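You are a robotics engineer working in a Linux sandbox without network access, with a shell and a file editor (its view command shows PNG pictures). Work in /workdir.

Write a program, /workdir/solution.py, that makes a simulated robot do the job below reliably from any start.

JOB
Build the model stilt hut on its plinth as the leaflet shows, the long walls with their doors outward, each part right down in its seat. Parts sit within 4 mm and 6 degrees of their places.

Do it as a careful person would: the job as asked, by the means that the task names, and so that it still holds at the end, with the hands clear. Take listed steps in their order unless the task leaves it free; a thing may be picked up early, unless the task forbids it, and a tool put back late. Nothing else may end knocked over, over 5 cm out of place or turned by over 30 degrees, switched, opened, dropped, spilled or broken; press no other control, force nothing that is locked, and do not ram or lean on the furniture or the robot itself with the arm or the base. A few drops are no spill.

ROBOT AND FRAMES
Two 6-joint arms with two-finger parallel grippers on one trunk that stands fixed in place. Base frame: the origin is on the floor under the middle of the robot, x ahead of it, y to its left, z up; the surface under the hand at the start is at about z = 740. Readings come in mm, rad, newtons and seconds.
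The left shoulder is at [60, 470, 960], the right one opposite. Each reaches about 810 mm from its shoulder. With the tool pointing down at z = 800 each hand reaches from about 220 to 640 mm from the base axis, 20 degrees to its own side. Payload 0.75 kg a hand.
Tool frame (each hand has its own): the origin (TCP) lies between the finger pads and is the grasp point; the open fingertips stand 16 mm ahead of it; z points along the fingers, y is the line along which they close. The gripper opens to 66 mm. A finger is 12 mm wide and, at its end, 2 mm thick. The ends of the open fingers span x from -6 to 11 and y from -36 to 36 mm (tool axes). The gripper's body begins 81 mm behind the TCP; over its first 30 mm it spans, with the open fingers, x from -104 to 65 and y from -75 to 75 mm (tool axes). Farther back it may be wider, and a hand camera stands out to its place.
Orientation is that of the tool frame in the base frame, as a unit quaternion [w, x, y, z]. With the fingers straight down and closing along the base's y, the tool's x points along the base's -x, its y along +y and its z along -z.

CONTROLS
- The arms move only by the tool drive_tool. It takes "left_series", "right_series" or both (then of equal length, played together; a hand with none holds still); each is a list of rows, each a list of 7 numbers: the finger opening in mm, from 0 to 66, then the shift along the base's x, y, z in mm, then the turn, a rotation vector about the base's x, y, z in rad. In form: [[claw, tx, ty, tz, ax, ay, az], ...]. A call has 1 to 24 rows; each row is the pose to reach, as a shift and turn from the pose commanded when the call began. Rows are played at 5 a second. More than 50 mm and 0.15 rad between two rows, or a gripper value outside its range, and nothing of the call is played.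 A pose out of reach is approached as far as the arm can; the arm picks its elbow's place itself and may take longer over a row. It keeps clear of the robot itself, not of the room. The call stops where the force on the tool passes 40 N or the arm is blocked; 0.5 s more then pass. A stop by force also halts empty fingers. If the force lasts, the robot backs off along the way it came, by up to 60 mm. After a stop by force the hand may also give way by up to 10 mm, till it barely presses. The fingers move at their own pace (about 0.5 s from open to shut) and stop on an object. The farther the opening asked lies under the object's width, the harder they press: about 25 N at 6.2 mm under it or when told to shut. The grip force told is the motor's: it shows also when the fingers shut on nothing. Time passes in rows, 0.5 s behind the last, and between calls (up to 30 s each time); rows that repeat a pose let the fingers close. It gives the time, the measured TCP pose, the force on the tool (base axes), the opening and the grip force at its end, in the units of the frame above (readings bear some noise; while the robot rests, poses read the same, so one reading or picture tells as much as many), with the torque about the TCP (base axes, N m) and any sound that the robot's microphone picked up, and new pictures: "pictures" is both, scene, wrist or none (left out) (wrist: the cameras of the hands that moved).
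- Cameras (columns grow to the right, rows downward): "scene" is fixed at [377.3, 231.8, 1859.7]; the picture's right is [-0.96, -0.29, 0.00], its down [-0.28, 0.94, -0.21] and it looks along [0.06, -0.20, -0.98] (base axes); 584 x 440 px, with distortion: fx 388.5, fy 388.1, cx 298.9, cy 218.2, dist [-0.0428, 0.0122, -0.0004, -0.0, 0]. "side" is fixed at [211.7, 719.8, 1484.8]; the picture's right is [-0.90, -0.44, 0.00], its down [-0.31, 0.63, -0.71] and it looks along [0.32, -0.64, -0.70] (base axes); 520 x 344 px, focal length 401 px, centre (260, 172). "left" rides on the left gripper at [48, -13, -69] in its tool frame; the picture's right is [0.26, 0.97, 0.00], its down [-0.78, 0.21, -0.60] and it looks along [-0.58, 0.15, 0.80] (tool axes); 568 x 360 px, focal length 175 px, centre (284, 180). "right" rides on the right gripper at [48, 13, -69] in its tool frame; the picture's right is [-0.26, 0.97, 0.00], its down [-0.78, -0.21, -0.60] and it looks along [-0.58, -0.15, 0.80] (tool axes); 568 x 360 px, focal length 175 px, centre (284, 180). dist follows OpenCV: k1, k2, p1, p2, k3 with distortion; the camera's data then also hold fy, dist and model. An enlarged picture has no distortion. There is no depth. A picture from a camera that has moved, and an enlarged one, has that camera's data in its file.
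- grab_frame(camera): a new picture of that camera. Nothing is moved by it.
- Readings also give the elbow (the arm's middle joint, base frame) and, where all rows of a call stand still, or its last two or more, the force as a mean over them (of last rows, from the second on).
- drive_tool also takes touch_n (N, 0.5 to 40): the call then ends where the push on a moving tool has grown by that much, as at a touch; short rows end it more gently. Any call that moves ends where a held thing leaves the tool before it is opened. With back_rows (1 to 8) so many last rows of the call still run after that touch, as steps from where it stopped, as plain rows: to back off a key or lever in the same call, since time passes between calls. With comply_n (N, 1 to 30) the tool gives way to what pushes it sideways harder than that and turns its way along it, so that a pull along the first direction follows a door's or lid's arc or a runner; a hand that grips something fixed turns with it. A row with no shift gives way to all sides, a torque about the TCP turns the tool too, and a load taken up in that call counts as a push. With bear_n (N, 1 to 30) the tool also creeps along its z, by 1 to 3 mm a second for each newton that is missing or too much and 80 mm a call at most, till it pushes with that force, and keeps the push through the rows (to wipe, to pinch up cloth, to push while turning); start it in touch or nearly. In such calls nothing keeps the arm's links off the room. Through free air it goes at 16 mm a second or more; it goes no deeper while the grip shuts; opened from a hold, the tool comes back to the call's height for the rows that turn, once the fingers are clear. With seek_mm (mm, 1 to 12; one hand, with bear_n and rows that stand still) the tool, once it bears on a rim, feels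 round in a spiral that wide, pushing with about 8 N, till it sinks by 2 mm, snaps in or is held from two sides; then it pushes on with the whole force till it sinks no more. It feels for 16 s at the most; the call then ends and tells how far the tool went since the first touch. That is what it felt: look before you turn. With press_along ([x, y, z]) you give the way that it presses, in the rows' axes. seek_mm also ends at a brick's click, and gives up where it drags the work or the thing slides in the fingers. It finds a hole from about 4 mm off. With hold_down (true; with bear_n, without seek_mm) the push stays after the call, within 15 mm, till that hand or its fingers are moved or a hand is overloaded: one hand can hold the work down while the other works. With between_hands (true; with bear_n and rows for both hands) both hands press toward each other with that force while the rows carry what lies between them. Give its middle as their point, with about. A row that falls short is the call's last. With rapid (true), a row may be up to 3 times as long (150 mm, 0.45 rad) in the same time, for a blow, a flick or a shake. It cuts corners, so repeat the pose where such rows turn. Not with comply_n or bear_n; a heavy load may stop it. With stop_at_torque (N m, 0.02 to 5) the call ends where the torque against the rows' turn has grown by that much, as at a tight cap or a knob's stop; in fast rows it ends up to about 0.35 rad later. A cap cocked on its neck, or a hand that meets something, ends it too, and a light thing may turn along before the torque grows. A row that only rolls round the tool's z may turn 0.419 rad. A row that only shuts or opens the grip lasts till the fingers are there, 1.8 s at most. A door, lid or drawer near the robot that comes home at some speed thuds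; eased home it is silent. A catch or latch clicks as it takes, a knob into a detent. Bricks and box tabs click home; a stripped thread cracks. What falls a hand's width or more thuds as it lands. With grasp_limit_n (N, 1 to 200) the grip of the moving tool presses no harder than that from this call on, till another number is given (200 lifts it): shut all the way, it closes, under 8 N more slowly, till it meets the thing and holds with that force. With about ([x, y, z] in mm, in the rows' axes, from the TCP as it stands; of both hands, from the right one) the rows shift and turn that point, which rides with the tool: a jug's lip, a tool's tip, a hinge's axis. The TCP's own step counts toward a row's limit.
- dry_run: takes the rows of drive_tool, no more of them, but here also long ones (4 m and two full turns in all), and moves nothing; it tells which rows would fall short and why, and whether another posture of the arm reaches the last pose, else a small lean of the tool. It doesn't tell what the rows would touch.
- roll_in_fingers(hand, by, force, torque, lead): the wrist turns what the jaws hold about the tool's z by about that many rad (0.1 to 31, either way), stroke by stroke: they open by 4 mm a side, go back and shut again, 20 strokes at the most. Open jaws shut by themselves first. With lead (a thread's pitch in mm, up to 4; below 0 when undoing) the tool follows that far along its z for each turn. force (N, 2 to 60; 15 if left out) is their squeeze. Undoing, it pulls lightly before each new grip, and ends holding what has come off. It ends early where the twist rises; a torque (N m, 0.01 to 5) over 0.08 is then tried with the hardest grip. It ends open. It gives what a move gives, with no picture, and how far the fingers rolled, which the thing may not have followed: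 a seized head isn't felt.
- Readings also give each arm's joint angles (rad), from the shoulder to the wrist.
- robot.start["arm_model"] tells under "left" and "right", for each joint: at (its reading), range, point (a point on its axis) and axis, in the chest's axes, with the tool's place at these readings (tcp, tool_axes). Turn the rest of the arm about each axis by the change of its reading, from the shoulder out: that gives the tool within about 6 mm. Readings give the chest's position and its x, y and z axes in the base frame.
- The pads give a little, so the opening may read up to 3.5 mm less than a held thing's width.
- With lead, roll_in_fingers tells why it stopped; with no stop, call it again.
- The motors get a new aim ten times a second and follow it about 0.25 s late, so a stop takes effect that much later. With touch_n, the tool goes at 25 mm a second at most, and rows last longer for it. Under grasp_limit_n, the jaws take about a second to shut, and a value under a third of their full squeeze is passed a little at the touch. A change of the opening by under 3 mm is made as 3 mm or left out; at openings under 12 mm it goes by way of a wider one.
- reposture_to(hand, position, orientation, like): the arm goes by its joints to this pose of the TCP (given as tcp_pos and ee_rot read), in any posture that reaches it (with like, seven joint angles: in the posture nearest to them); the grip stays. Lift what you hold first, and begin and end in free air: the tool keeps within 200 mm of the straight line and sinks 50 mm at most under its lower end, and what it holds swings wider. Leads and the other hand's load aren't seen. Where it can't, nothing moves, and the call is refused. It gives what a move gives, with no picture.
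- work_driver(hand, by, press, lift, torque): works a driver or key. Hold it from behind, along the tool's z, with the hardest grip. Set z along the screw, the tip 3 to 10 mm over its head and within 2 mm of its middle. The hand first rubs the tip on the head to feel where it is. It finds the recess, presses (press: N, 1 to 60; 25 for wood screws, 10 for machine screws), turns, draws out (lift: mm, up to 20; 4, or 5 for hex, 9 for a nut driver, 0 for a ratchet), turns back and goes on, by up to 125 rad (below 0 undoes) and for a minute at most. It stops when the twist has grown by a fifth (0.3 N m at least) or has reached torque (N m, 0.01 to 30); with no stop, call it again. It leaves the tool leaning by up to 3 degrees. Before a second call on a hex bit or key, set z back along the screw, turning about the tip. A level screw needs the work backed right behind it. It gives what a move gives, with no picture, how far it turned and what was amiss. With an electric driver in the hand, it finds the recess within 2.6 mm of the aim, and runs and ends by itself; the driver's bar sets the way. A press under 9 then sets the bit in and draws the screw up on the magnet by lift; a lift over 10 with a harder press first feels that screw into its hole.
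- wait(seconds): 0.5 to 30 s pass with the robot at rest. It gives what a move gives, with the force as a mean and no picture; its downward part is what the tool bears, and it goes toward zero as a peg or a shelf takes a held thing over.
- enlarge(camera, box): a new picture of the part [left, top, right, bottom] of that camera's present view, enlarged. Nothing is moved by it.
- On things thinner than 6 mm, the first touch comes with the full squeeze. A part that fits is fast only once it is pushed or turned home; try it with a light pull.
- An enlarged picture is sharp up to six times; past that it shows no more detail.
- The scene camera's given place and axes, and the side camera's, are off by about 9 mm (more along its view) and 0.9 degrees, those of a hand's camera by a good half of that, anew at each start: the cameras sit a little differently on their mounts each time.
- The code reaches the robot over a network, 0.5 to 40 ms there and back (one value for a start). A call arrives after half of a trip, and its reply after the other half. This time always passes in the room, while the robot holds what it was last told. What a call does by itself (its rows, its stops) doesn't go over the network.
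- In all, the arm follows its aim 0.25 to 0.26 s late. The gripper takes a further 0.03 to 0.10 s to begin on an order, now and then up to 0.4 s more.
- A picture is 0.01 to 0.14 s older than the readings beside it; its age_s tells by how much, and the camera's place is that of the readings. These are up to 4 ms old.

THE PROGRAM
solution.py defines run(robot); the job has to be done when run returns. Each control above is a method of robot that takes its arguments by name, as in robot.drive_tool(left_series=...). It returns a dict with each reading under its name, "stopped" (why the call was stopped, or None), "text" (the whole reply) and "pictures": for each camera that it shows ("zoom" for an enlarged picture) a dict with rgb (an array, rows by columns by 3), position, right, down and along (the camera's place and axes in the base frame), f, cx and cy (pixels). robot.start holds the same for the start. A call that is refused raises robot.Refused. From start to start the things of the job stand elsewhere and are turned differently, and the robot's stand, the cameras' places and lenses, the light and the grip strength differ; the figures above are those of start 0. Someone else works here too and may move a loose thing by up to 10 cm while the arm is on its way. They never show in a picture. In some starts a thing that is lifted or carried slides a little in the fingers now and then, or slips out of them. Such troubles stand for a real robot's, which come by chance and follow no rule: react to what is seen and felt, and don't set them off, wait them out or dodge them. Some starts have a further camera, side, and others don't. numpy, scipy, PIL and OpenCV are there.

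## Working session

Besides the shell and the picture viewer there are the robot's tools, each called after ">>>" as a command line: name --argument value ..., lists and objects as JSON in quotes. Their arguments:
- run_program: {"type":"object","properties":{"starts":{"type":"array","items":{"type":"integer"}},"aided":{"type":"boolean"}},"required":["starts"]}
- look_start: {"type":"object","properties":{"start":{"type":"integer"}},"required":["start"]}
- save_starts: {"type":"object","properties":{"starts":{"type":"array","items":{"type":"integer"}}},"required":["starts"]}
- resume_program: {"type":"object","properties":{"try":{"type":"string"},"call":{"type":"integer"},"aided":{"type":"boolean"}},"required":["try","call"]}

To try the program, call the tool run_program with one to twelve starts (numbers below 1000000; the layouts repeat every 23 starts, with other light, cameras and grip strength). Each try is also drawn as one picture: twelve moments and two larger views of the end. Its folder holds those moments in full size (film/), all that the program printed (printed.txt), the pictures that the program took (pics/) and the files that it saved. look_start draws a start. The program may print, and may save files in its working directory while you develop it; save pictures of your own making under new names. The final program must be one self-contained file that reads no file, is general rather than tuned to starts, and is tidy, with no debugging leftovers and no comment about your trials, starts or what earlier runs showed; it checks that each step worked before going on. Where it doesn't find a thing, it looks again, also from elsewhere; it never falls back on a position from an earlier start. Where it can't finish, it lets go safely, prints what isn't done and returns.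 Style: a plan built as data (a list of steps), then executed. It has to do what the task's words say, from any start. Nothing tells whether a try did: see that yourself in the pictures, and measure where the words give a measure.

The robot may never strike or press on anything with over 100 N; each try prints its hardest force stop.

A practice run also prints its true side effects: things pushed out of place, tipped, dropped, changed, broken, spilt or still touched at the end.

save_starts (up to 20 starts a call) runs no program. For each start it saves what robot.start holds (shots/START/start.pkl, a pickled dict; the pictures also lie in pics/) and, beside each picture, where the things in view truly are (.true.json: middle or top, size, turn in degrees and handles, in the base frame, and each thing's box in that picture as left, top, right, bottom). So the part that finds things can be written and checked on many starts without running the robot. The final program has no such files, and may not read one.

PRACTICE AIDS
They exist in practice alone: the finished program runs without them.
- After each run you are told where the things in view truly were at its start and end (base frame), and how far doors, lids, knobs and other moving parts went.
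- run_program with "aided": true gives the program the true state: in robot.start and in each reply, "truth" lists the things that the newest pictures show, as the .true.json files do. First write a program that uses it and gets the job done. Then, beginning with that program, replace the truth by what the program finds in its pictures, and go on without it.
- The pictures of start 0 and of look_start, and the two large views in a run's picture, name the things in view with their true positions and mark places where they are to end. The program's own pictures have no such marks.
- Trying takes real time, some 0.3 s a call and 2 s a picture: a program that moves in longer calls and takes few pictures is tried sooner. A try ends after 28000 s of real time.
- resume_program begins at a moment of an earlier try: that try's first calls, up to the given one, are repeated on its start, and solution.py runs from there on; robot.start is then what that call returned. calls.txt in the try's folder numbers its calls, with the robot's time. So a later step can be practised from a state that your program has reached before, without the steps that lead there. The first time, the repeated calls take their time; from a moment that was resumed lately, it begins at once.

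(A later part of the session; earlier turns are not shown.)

```bash
cd /workdir && cat dev/m4_vision.py dev/m5_find.py
```

```text
from m2_solid import *
# ---------------------------------------------------------------- fitting shapes to pictures

DARK_LEVEL = 20.0
PALETTE = np.array(list(COLOURS.values()), float)


class Shot:
    """A picture without distortion and the frame of the camera that took it."""

    def __init__(self, picture, frame):
        self.frame, self.rgb = frame, picture["rgb"]
        self.f, self.centre = picture["f"], np.array([picture["cx"], picture["cy"]]) - 0.5
        self.size = np.array(self.rgb.shape[1::-1])
        self.slopes = {}

    def pixels(self, points):
        """Pixels of points given in the camera's own axes."""
        return self.centre + self.f * points[..., :2] / np.maximum(points[..., 2:], 1e-3)

    def project(self, points):
        return self.pixels(apply(inverse(self.frame.world), points))

    def rays(self, pixels):
        return np.c_[(pixels - self.centre) / self.f, np.ones(len(pixels))]

    def on_level(self, pixels, z):
        camera = self.frame.world
        rays = self.rays(np.atleast_2d(pixels)) @ camera[:3, :3].T
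        return camera[:3, 3] + rays * ((z - camera[2, 3]) / rays[:, 2])[:, None]

    def holds(self, pixels, margin=0.0):
        return ((pixels >= margin) & (pixels <= self.size - 1 - margin)).all(-1)

    def slope(self, blur):
        """The change of tone along the columns and along the rows, and the brightness."""
        if blur not in self.slopes:
            soft = cv2.GaussianBlur(self.rgb.astype(np.float32), (0, 0), blur) + DARK_LEVEL
            gain = (1.2 + 2.0 * blur) / 8
            self.slopes[blur] = [cv2.Sobel(soft, -1, dx, 1 - dx, scale=gain) / soft for dx in (1, 0)]
            self.slopes[blur].append(cv2.cvtColor(soft, cv2.COLOR_RGB2GRAY))
        return self.slopes[blur]


def look_up(image, pixels):
    grid = pixels.astype(np.float32)
    return cv2.remap(image, grid[..., 0], grid[..., 1], cv2.INTER_LINEAR, borderMode=cv2.BORDER_CONSTANT)


class Hits:
    """What the rays through some pixels meet first."""

    def __init__(self, shot, bodies, pixels):
        count, camera = len(pixels), shot.frame.world
        rays = shot.rays(pixels)
        heading = unit(rays)
        self.depth, self.normal = np.full(count, np.inf), np.zeros((count, 3))
        self.body, self.solid, self.material = (np.full(count, UNKNOWN) for _ in range(3))
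        self.round, self.drawn = np.zeros(count, bool), np.ones(count, bool)
        for b, body in enumerate(bodies):
            world = body.world
            eye = inverse(world) @ camera
            near = self.toward(heading @ eye[:3, :3].T, eye[:3, 3], body.shape)
            if not len(near):
                continue
            local = rays[near] @ eye[:3, :3].T
            local_heading = unit(local)
            for s, solid in enumerate(body.shape.solids):
                some = self.toward(local_heading, eye[:3, 3], solid)
                if not len(some):
                    continue
                rate = local[some] @ solid.normals.T
                at = (solid.offsets - solid.normals @ eye[:3, 3]) / np.where(abs(rate) < 1e-12, 1e-12, rate)
                entries = np.where(rate < 0, at, -np.inf)
                face, entry = entries.argmax(1), entries.max(1)
                hit = (entry > 0) & (entry < np.where(rate >= 0, at, np.inf).min(1)) & (entry < self.depth[near[some]])
                rows = near[some[hit]]
                self.depth[rows], self.body[rows], self.solid[rows] = entry[hit], b, s
                self.material[rows], self.round[rows], self.drawn[rows] = solid.material, solid.round, bool(solid.edges)
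                self.normal[rows] = solid.normals[face[hit]] @ world[:3, :3].T
        light = 0.63 + 0.37 * self.normal[:, 2]
        self.tone = np.log(PALETTE[self.material] * light[:, None] + DARK_LEVEL)

    @staticmethod
    def toward(heading, eye, thing):
        way = thing.middle - eye
        clear = way @ way - thing.radius ** 2
        return np.flatnonzero(heading @ way > math.sqrt(clear)) if clear > 0 else np.arange(len(heading))


class Outline:
    """Points on the visible edges of some bodies, with the change of tone expected across each."""

    def __init__(self, shot, bodies, others=(), spacing=4.0):
        self.shot, self.bodies = shot, list(bodies)
        camera = shot.frame.world
        columns = [self.sample(b, body, camera, spacing) for b, body in enumerate(self.bodies) if body.shape.drawn]
        body, solid, piece, along, local, seen, across = (np.concatenate(c) for c in zip(*columns))
        pixel, count = shot.pixels(seen), len(body)
        hits = Hits(shot, self.bodies + [o for o in others if o not in self.bodies],
                    np.vstack([pixel - 1.5 * across, pixel + 1.5 * across]))
        a, b = slice(0, count), slice(count, None)
        slack = 0.6 + 8 * seen[:, 2] / shot.f
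        own = [(hits.body[i] == body) & (hits.solid[i] == solid) for i in (a, b)]
        hidden = [~mine & (hits.depth[i] < seen[:, 2] - slack) for mine, i in zip(own, (a, b))]
        alike = hits.material[a] == hits.material[b]
        flush = ((hits.normal[a] * hits.normal[b]).sum(1) > 0.9) & alike
        keep = (own[0] | own[1]) & ~hidden[0] & ~hidden[1] & ~flush & hits.drawn[a] & hits.drawn[b]
        known = (hits.material[a] != UNKNOWN) & (hits.material[b] != UNKNOWN)
        change = hits.tone[b] - hits.tone[a]
        colour = np.log(PALETTE[hits.material[b]] / PALETTE[hits.material[a]])
        contrast = np.maximum(3 * np.linalg.norm(colour - colour.mean(1, keepdims=True), axis=1),
                              np.minimum(np.linalg.norm(change, axis=1), np.linalg.norm(colour, axis=1)))
        signed = known & ~alike & (contrast > 0.7)
        keep &= ~(known & (np.maximum(PALETTE[hits.material[a], 0], PALETTE[hits.material[b], 0]) < 80) & (hits.body[a] != hits.body[b]))
        self.body, self.piece, self.along, self.local = body[keep], piece[keep], along[keep], local[keep]
        self.seen, self.pixel, self.across = seen[keep], pixel[keep], across[keep]
        self.change, self.signed = change[keep], signed[keep]
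        self.weight = np.where(signed, 1.0, np.where(alike, 0.4, 0.6))[keep]

    def sample(self, index, body, camera, spacing):
        shape, shot = body.shape, self.shot
        view = inverse(camera) @ body.world
        way = inverse(view)[:3, 3] - shape.start
        left, right = (way * shape.left).sum(1) > 0, (way * shape.right).sum(1) > 0
        pieces = np.flatnonzero(np.where(shape.soft, left != right, left | right))
        first, last = apply(view, shape.start[pieces]), apply(view, shape.start[pieces] + shape.step[pieces])
        p, q = shot.pixels(first), shot.pixels(last)
        inside = (first[:, 2] > 8) & (last[:, 2] > 8) & (shot.holds(p) | shot.holds(q))
        pieces, run = pieces[inside], (q - p)[inside]
        length = np.linalg.norm(run, axis=1)
        ends = np.cumsum(length)
        marks = np.arange(spacing / 2, ends[-1] if len(ends) else 0, spacing)
        which = np.searchsorted(ends, marks)
        along = 1 - (ends[which] - marks) / length[which]
        piece = pieces[which]
        local = shape.start[piece] + along[:, None] * shape.step[piece]
        seen = apply(view, local)
        across = unit(run[which])[:, ::-1] * (1, -1)
        keep = shot.holds(shot.pixels(seen), 3)
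        return [c[keep] for c in (np.full(len(piece), index), shape.owner[piece], piece, along, local, seen, across)]

    def motion(self, free):
        """How each point moves in the picture with the twists of the free frames: points x 2 x twists."""
        camera, count = self.shot.frame.world, len(self.body)
        x, y, z = self.seen.T
        lens = self.shot.f / z[:, None, None] * np.stack([np.c_[np.ones(count), np.zeros(count), -x / z],
                                                          np.c_[np.zeros(count), np.ones(count), -y / z]], 1)
        out = np.zeros((count, 2, 6 * len(free)))
        for i, frame in enumerate(free):
            sign = np.array([int(b.rides_on(frame)) - int(self.shot.frame.rides_on(frame)) for b in self.bodies])
            rows = np.flatnonzero(sign[self.body])
            if len(rows):
                view = inverse(frame.world) @ camera
                shift = sign[self.body[rows], None, None] * lens[rows] @ view[:3, :3].T
                out[rows, :, 6 * i:6 * i + 3] = shift
                out[rows, :, 6 * i + 3:6 * i + 6] = np.cross(apply(view, self.seen[rows])[:, None], shift)
        return out

    def response(self, pixels, blur, rows=slice(None)):
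        """How much the picture at these pixels (points x tries x 2) looks like each point's edge."""
        by_column, by_row, _ = self.shot.slope(blur)
        across = self.across[rows, None].astype(np.float32)
        step = look_up(by_column, pixels), look_up(by_row, pixels)
        change = step[0] * across[..., :1] + step[1] * across[..., 1:]
        askew = step[0] * across[..., 1:] - step[1] * across[..., :1]
        size2 = np.einsum("ijk,ijk->ij", change, change) + 1e-9
        size = np.sqrt(size2) * (size2 / (size2 + np.einsum("ijk,ijk->ij", askew, askew))) ** 2
        stress = lambda c: c - 0.6 * c.mean(-1, keepdims=True)
        stressed = stress(change)
        match = np.einsum("ijk,ik->ij", stressed, unit(stress(self.change[rows])).astype(np.float32))
        match /= np.sqrt(np.einsum("ijk,ijk->ij", stressed, stressed)) + 1e-9
        return size * np.where(self.signed[rows, None], np.clip(0.35 + 0.75 * match, 0, 1) ** 2, 1.0)

    def find_edges(self, reach):
        """Notes the likeliest edges across each point, within reach pixels."""
        offsets = np.arange(-reach - 1, reach + 2, dtype=float)
        self.offset, self.strength = np.zeros((len(self.body), 3)), np.zeros((len(self.body), 3))
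        if not len(self.body):
            return
        pixels = self.pixel[:, None] + offsets[:, None] * self.across[:, None]
        relative = self.response(pixels, 0.9)
        step = relative * look_up(self.shot.slope(0.9)[2], pixels)
        before, at, after = step[:, :-2], step[:, 1:-1], step[:, 2:]
        peaks = np.where((at > before) & (at >= after), relative[:, 1:-1], 0)
        best = np.argsort(-peaks, axis=1)[:, :3]
        before, at, after, peaks = (np.take_along_axis(v, best, 1) for v in (before, at, after, peaks))
        between = 0.5 * (after - before) / (2 * at - before - after + 1e-9)
        self.offset = offsets[1:-1][best] + np.clip(between, -0.5, 0.5)
        self.strength = saturate(peaks) * np.sqrt(peaks / (peaks[:, :1] + 1e-9))


def saturate(response):
    return response ** 2 / (response ** 2 + 0.1 ** 2)


class Fit:
    """Moves the free frames (frame: covariance of its present pose) till the bodies' edges lie on the pictures'."""

    NOISE = 2.5

    def __init__(self, views, free, others=(), spacing=4.0):
        self.views, self.others, self.spacing = views, list(others), spacing
        self.free = list(free)
        self.origin = [f.local.copy() for f in self.free]
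        self.prior = np.zeros((6 * len(free),) * 2)
        for i, frame in enumerate(self.free):
            self.prior[6 * i:6 * i + 6, 6 * i:6 * i + 6] = np.linalg.inv(free[frame])
        self.information, self.outlines = self.prior, []

    def moved(self):
        return np.concatenate([twist_between(o, f.local) for o, f in zip(self.origin, self.free)] + [[]])

    def move(self, twists):
        for frame, twist in zip(self.free, twists.reshape(-1, 6)):
            frame.local = frame.local @ nudge(twist)

    def trace(self, spacing):
        outlines = [Outline(shot, bodies, self.others, spacing) for shot, bodies in self.views]
        return [o for o in outlines if len(o.body)]

    def search(self, blurs=(6.0, 3.0), tries=700, points=260):
        """Tries many poses drawn from the prior, drawing nearer to the best ones."""
        random = np.random.default_rng(0)
        outlines = self.trace(2 * self.spacing)
        total = sum(len(o.body) for o in outlines)
        if total < 10:
            return self
        rows = [np.flatnonzero(random.random(len(o.body)) < points * o.weight / (0.7 * total)) for o in outlines]
        sets = [(o, r, o.motion(self.free)[r]) for o, r in zip(outlines, rows) if len(r)]
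        root, moved = np.linalg.cholesky(np.linalg.inv(self.prior)), self.moved()
        mean, cover = np.linalg.solve(root, moved), np.eye(len(root))
        for blur in np.repeat(blurs, 3):
            draws = random.multivariate_normal(mean, cover, tries, method="cholesky")
            draws[0] = mean
            twists = draws @ root.T - moved
            score = -0.002 * points * np.square(draws).sum(1)
            for o, r, motion in sets:
                pixels = o.pixel[r, None] + (motion @ twists.T).transpose(0, 2, 1)
                response = o.response(pixels, float(blur), r)
                score += o.weight[r] @ (response / (response + 0.25))
            best = draws[np.argsort(-score)[:tries // 20]]
            mean, cover = best[:tries // 100].mean(0), 0.85 * np.cov(best.T) + 0.15 * cover
        self.move(root @ mean - moved)
        return self

    def settle(self, reaches=(10, 4)):
        """Pulls the edges onto the nearest like edges of the pictures, ever more choosily."""
        for reach in reaches:
            self.outlines = self.trace(self.spacing)
            if not self.outlines:
                break
            for o in self.outlines:
                o.find_edges(reach)
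            slope = np.vstack([np.einsum("ij,ijk->ik", o.across, o.motion(self.free)) for o in self.outlines])
            offset, strength, weight = (np.concatenate([getattr(o, a) for o in self.outlines])
                                        for a in ("offset", "strength", "weight"))
            moved, twists = self.moved(), np.zeros(slope.shape[1])
            for width in np.geomspace(max(reach / 2, 1.0), max(reach / 8, 0.9), 9):
                error = offset - (slope @ twists)[:, None]
                belief = strength * np.exp(-0.5 * (error / width) ** 2)
                belief *= (weight / (belief.sum(1) + 0.15) / self.NOISE ** 2)[:, None]
                self.information = self.prior + slope.T @ (slope * belief.sum(1)[:, None])
                twists = np.linalg.solve(self.information, slope.T @ (belief * offset).sum(1) - self.prior @ moved)
            self.move(twists)
            error = offset - (slope @ twists)[:, None]
            found = np.minimum(1, 1.25 * (strength * np.exp(-0.5 * (error / 1.3) ** 2)).max(1))
            for o, part in zip(self.outlines, np.split(found, np.cumsum([len(o.body) for o in self.outlines]))):
                o.found = part
        return self

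    def support(self, *bodies):
        """The share of these bodies' edges that the pictures show, and the number of points behind it."""
        found = total = 0.0
        for o in self.outlines:
            weight = o.weight ** 2 * np.array([b in bodies for b in o.bodies])[o.body]
            found, total = found + weight @ o.found, total + weight.sum()
< truncated lines 278-327 >
...st, inner)
    rgb /= max(np.median(gains, axis=0).min(), 1)
    return dict(rgb=np.clip(rgb, 0, 255).astype(np.uint8), f=f, cx=-low[0], cy=-low[1])


def tint_of(colour):
    """Redness, blueness and brightness, as logarithms."""
    log = np.log(np.asarray(colour, np.float32) + DARK_LEVEL)
    return np.stack([log[..., 0] - log[..., 1], log[..., 2] - log[..., 1], log[..., 1]], -1)


def misfit(gap, width, shade, shine):
    """The squared size of a difference of tints, where so much shade and shine cost nothing."""
    too_far = np.maximum(0, np.maximum(gap[..., 2] - shine, -gap[..., 2] - shade))
    return (gap[..., 0] ** 2 + gap[..., 1] ** 2) / width ** 2 + (too_far / 0.06) ** 2


def hue_vote(shot, body, others):
    """From -1 to 1: whether the pixels that a body would cover have its hue rather than that of what lies behind it."""
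    others = [other for other in others if other is not body]
    columns, rows = np.mgrid[3:shot.size[0]:6, 3:shot.size[1]:6].reshape(2, -1)
    with_it, without = (Hits(shot, bodies, np.c_[columns, rows]) for bodies in ([body] + others, others))
    colours = cv2.blur(shot.rgb, (3, 3))[rows, columns]
    seen, own, behind = (tint_of(c)[:, :2] for c in (colours, PALETTE[with_it.material], PALETTE[without.material]))
    fair = (colours.max(1) > 45) & (colours.max(1) < 250) & with_it.drawn
    rest = fair & (with_it.body > 0)
    seen = seen - (np.median((seen - own)[rest], axis=0) if rest.any() else 0)
    telling = fair & (with_it.body == 0) & (without.material != UNKNOWN) & (np.linalg.norm(own - behind, axis=1) > 0.2)
    votes = np.sign(np.square(seen - behind).sum(1) - np.square(seen - own).sum(1))[telling]
    return votes.sum() / (len(votes) + 40)


def wrong_way_up(shot, deck, others):
    """Whether a shot shows plank joints on what is taken for a deck board's underside, or none on what is taken for its top."""
    top = apply(inverse(deck.world), shot.frame.world[:3, 3])[2] > 0
    pixels = shot.project(apply(deck.world, [(x, y, DECK_TOP * top) for y in (-20, -12, 12, 20) for x in np.arange(-72, 72, 0.5)]))
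    in_view = shot.holds(pixels, 2) & (Hits(shot, [deck] + [other for other in others if other is not deck], pixels).body == 0)
    dips = cv2.morphologyEx(np.log(look_up(shot.slope(0.9)[2], pixels[None]) + 1), cv2.MORPH_BLACKHAT, np.ones((1, 9)))
    spans = np.linalg.norm(pixels[23::24] - pixels[::24], axis=1) * in_view.reshape(-1, 24).all(1)
    deepest = dips.reshape(-1, 24).max(1)[spans > max(np.sort(spans)[-17], 10)]
    from tracing import note; note("  planks", top, len(deepest), np.percentile(deepest, [25, 50, 75]).round(3).tolist() if len(deepest) else None)  # dev
    return len(deepest) > 8 and (np.median(deepest) > 0.035) != top


class Tints:
    """How much each pixel of a shot looks like each material, from -1 to 1, judged against the table's colour."""

    def __init__(self, shot, distance):
        self.shot, self.distance, self.maps = shot, distance, {}
        self.step = max(1, round(1.6 * shot.f / distance))
        colours = cv2.resize(shot.rgb, None, fx=1 / self.step, fy=1 / self.step, interpolation=cv2.INTER_AREA).astype(np.float32)
        tint = tint_of(colours)
        spots = shot.project([(x, y, TABLE_Z) for x in range(320, 800, 10) for y in range(-520, 520, 10)])
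        cells = self.cells(spots[shot.holds(spots, 4)], tint.shape)
        v, u = np.indices(tint.shape[:2], np.float32) / tint.shape[1] - 0.4
        terms = np.stack([np.ones_like(u), u, v, u * u, u * v, v * v], -1)
        samples, at, trend = tint[cells], terms[cells], np.zeros((6, 3))
        greyish = (abs(samples[:, :2] - tint_of(PALETTE[0])[:2]).max(1) < 0.13) & (samples[:, 2] > 4.3)
        level = np.median(samples[greyish], axis=0) if greyish.any() else tint_of(PALETTE[0])
        for width in (0.05, 0.035, 0.025, 0.02):
            weight = np.exp(-0.5 * np.square((samples - level - at @ trend) / (width, width, 4 * width)).sum(1))[:, None]
            trend = np.linalg.solve(at.T @ (weight * at) + 0.1 * np.eye(6), at.T @ (weight * (samples - level)))
        self.tint = tint - level - terms @ trend.astype(np.float32)
        self.unlike_table = misfit(self.tint, 0.025, 0.6, 0.05)
        self.open = np.ones(tint.shape[:2], np.float32)
        self.maps[MATERIALS.index("white")] = self.maps[MATERIALS.index("shaded")] = self.whiteness(colours)

    def cells(self, pixels, shape):
        cells = np.rint((pixels + 0.5) / self.step - 0.5).astype(int)
        return np.clip(cells[..., 1], 0, shape[0] - 1), np.clip(cells[..., 0], 0, shape[1] - 1)

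    def whiteness(self, colours):
        """White is brighter than the table or, in the shade, warmer than the table's shadows; in glare it outshines what is near."""
        red, blue, bright = self.tint.transpose(2, 0, 1)
        apart = (red - blue + np.where(bright > 0, 0.6, 0.14) * bright - 0.04) / 0.035
        plain = np.minimum((0.3 - (red - blue) - 0.3 * np.maximum(bright, 0)) / 0.05, (0.12 - abs(red + blue + 0.02)) / 0.04)
        glare, level = np.clip((colours.max(2) - GLARE + 4) / 10, 0, 1), np.where(plain > 0, colours.mean(2), 255)
        outshining = cv2.morphologyEx(level, cv2.MORPH_TOPHAT, np.ones((19, 19))) / 16
        white = (1 - glare) * np.clip(apart, -0.6, 1) + glare * np.clip(outshining - 0.2, 0, 1)
        return np.clip(np.minimum(white, np.minimum(plain, (bright + 0.9) / 0.2)), -1, 1)

    def likeness(self, material):
        if material not in self.maps:
            own = tint_of(PALETTE[material]) - tint_of(PALETTE[0])
            unlike = misfit(self.tint - own, 0.05 + 0.2 * norm(own[:2]), 0.75, 0.2 if PALETTE[material, 1] > 100 else 0.4)
            self.maps[material] = np.clip(np.minimum(1.2 - unlike / 4, (self.unlike_table - unlike - 1) / 3), -1, 1)
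        return self.maps[material]

    def cover(self, bodies, table):
        """Leaves out the pixels that these bodies account for, and trusts those off the table by half."""
        shown, eye = np.zeros(self.open.shape, np.uint8), inverse(self.shot.frame.world)
        solids = [(apply(body.world, solid.corners), solid.material) for body in bodies for solid in body.shape.solids]
        for corners, material in sorted(solids, key=lambda item: item[0][:, 2].max()):
            corners = apply(eye, corners)
            if corners[:, 2].min() > 5:
                cells = np.rint((self.shot.pixels(corners) + 0.5) / self.step - 0.5).astype(np.int32)
                cv2.fillConvexPoly(shown, cv2.convexHull(cells), material)
        pixels = (np.indices(shown.shape)[::-1].reshape(2, -1).T + 0.5) * self.step - 0.5
        ground = apply(inverse(table.world), self.shot.on_level(pixels, TABLE_Z))
        self.open[:] = np.where((abs(ground) < table.shape.high + 5).all(1), 1, 0.5).reshape(shown.shape)
        for material in np.unique(shown[shown > 0]):
            there = shown == material
            zone = cv2.dilate(there.astype(np.uint8), np.ones((3, 3))) > 0
            usual = np.median(self.tint[there], axis=0)
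            width = max(0.04, 2.5 * np.median(np.linalg.norm((self.tint[there] - usual)[:, :2], axis=1)))
            novel = np.clip(misfit(self.tint[zone] - usual, width, 0.8, 0.45) / 3 - 1, 0, 1)
            self.open[zone] = np.minimum(self.open[zone], novel * (MATERIALS[material] not in ("paper", "black")))

    def read(self, materials, pixels):
        """Likeness at pixels (tries x points x 2) to the material of each point; 0 where nothing can be told."""
        rows, columns = self.cells(pixels, self.tint.shape)
        out = np.zeros(rows.shape, np.float32)
        for material in np.unique(materials):
            some = materials == material
            out[:, some] = self.likeness(material)[rows[:, some], columns[:, some]]
        return out * self.open[rows, columns] * self.shot.holds(pixels)

    def patches(self, shape):
        """The middles of the two largest patches of a shape's colour that nothing accounts for."""
        like = cv2.blur(self.likeness(shape.solids[0].material) * self.open * (self.open > 0.5), (3, 3)) > 0.4
        _, _, stats, middles = cv2.connectedComponentsWithStats(cv2.morphologyEx(like.astype(np.uint8), cv2.MORPH_CLOSE, np.ones((5, 5))))
        areas = stats[1:, cv2.CC_STAT_AREA] * (self.step * self.distance / self.shot.f) ** 2
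        return [(middles[1 + i] + 0.5) * self.step - 0.5 for i in np.argsort(-areas)[:2] if areas[i] > max(120, 0.3 * areas.max())]

    def table_pose(self):
        """The pose of the table top, from the near side of the largest patch of its colour."""
        bare = cv2.morphologyEx((self.unlike_table < 3).astype(np.uint8), cv2.MORPH_OPEN, np.ones((3, 3)))
        _, labels, stats, _ = cv2.connectedComponentsWithStats(bare, connectivity=4)
        rows, columns = np.nonzero(labels == 1 + stats[1:, cv2.CC_STAT_AREA].argmax())
        points = self.shot.on_level((np.c_[columns, rows] + 0.5) * self.step - 0.5, TABLE_Z)
        yaw = (cv2.minAreaRect(points[:, :2].astype(np.float32))[2] * DEG + math.pi / 4) % (math.pi / 2) - math.pi / 4

        def rim(axis, outermost):
            flat = points @ rot_z(yaw)
            strips = flat[:, 1 - axis] // 40
            return np.array([strip[outermost(strip[:, axis])] for strip in (flat[strips == s] for s in np.unique(strips))])

        near = rim(0, np.argmin)
        runs = near[len(near) // 3:] - near[:-(len(near) // 3)]
        yaw -= np.median(np.arctan2(runs[:, 0], runs[:, 1]))
        middle = np.mean([np.median(rim(1, outermost)[:, 1]) for outermost in (np.argmin, np.argmax)])
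        return upright(0, 0, TABLE_Z, yaw) @ pose((np.median(rim(0, np.argmin)[:, 0]) + SHAPES["table"].high[0], middle, 0))


class Stamp:
    """The pixels that a body covers in a shot and those just round it, with their materials."""

    def __init__(self, shot, body, others=(), count=500):
        self.anchor = shot.project(apply(body.world, body.shape.core))
        corners = shot.project(apply(body.world, body.shape.corners))
        low, high = corners.min(0), corners.max(0)
        pitch = math.sqrt(cv2.contourArea(cv2.convexHull(corners.astype(np.float32))) / count * 2.5) + 1e-3
        pitch = max(pitch, (high - low).max() / 60)
        grid = np.stack(np.meshgrid(*(np.arange(a - 2.2 * pitch, b + 2.2 * pitch, pitch) for a, b in zip(low, high))), -1)
        pixels = grid.reshape(-1, 2)
        alone = Hits(shot, [body], pixels)
        hits = Hits(shot, [body] + [o for o in others if o is not body], pixels) if others else alone
        inside = (hits.body == 0) & (shot.holds(pixels) if others else True)
        self.in_view = inside.sum() / ((alone.body == 0).sum() + 1e-9)
        self.materials = hits.material[inside]
        counts = np.bincount(self.materials, minlength=1)
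        self.main, self.weights = counts.argmax(), 1 / np.sqrt(counts[self.materials] + 0.1 * counts.max())
        round_it = cv2.dilate(inside.reshape(grid.shape[:2]).astype(np.uint8), np.ones((3, 3))).ravel() > 0
        self.inner, self.outer = pixels[inside] - self.anchor, pixels[round_it & (hits.material <= 0)] - self.anchor

    def scores(self, tints, anchors):
        """How well the colours fit with the body's middle at these pixels."""
        inner = tints.read(self.materials, anchors[:, None] + self.inner)
        outer = tints.read(np.full(len(self.outer), self.main), anchors[:, None] + self.outer)
        return inner @ self.weights / (self.weights.sum() + 1e-9) - np.maximum(outer, 0).sum(1) / (len(self.outer) + 1e-9)


def likely_poses(tints, kind, rests, spots, count):
    """The poses whose colours fit best, of a thing in any of these resting poses over any of these points."""
    shot, shape, found = tints.shot, SHAPES[kind], []
    promise = cv2.dilate(cv2.blur(tints.likeness(shape.solids[0].material) * tints.open, (3, 3)), np.ones((11, 11)))
    for rest in rests:
        middle = apply(rest, shape.core)
        points = spots + (0, 0, middle[2] - TABLE_Z)
        anchors = shot.project(points)
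        hopeful = (promise[tints.cells(anchors, promise.shape)] > 0.4) & shot.holds(anchors)
        points, anchors = points[hopeful], anchors[hopeful]
        blocks = np.unique(points // (tints.distance / 8.5), axis=0, return_inverse=True)[1].ravel()
        turns = int(np.clip(1.25 * np.linalg.norm((apply(rest, shape.corners) - middle)[:, :2], axis=1).max(), 16, 48)) // 4 * 4
        needed = turns // 2 if kind in TWOFOLD and rest[2, 2] > 0.99 else turns
        for block, turn in itertools.product(np.unique(blocks), range(needed)):
            rows = np.flatnonzero(blocks == block)
            centred = upright(0, 0, 0, 2 * math.pi * turn / turns) @ shifted(rest, -middle)
            stamp = Stamp(shot, Body(kind, shape, shifted(centred, points[rows].mean(0))), count=250)
            scores = stamp.scores(tints, anchors[rows])
            found += [(scores[i], shifted(centred, points[rows[i]])) for i in np.argsort(-scores)[:12] if scores[i] > 0.1]
    return distinct(found, shape, count, 4)


def distinct(scored, shape, count, crowd):
    """So many of the best scored poses, no two alike and no more than a crowd at one spot."""
    kept = []
    for _, place in sorted(scored, key=lambda item: -item[0]):
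        rivals = [other for other in kept if norm(apply(other, shape.core) - apply(place, shape.core)) < 0.4 * shape.radius]
        if len(rivals) < crowd and all(norm(other[:3, :3] - place[:3, :3]) > 0.7 for other in rivals):
            kept.append(place)
            if len(kept) == count:
                break
    return kept


def tumbled_poses(tints, kind, relief, count):
    """The poses whose colours fit best, of a thing that leans or lies at any angle on a relief."""
    shot, shape, random = tints.shot, SHAPES[kind], np.random.default_rng(0)
    shifts = np.mgrid[-12:13:3, -12:13:3].reshape(2, -1).T * shot.f / tints.distance

    def let_down(rotation, pixel):
        points, level = (shape.start - shape.centre) @ rotation.T, TABLE_Z + 25
        for _ in range(2):
            level += relief.lift(shot.on_level(pixel, level) + points - 3 * unit(points * (1, 1, 0)), 0, 0)
        return pose(shot.on_level(pixel, level)[0] - rotation @ shape.centre, rotation)

    def tried(rotation, pixel):
        stamp = Stamp(shot, Body(kind, shape, let_down(rotation, pixel)), count=200)
        scores = stamp.scores(tints, stamp.anchor + shifts)
        place = let_down(rotation, pixel + shifts[scores.argmax()])
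        return scores.max() - relief.overhang(shape, place) / 60, place

    found = [tried(rotation, pixel) for pixel in tints.patches(shape) for rotation in Rotation.random(600, random).as_matrix()]
    for width in (12 * DEG, 6 * DEG):
        found += [tried(rot(turn) @ place[:3, :3], shot.project(apply(place, shape.centre)))
                  for place in distinct(found, shape, count, count) for turn in random.normal(0, width, (20, 3))]
    return distinct(found, shape, count, count)
```

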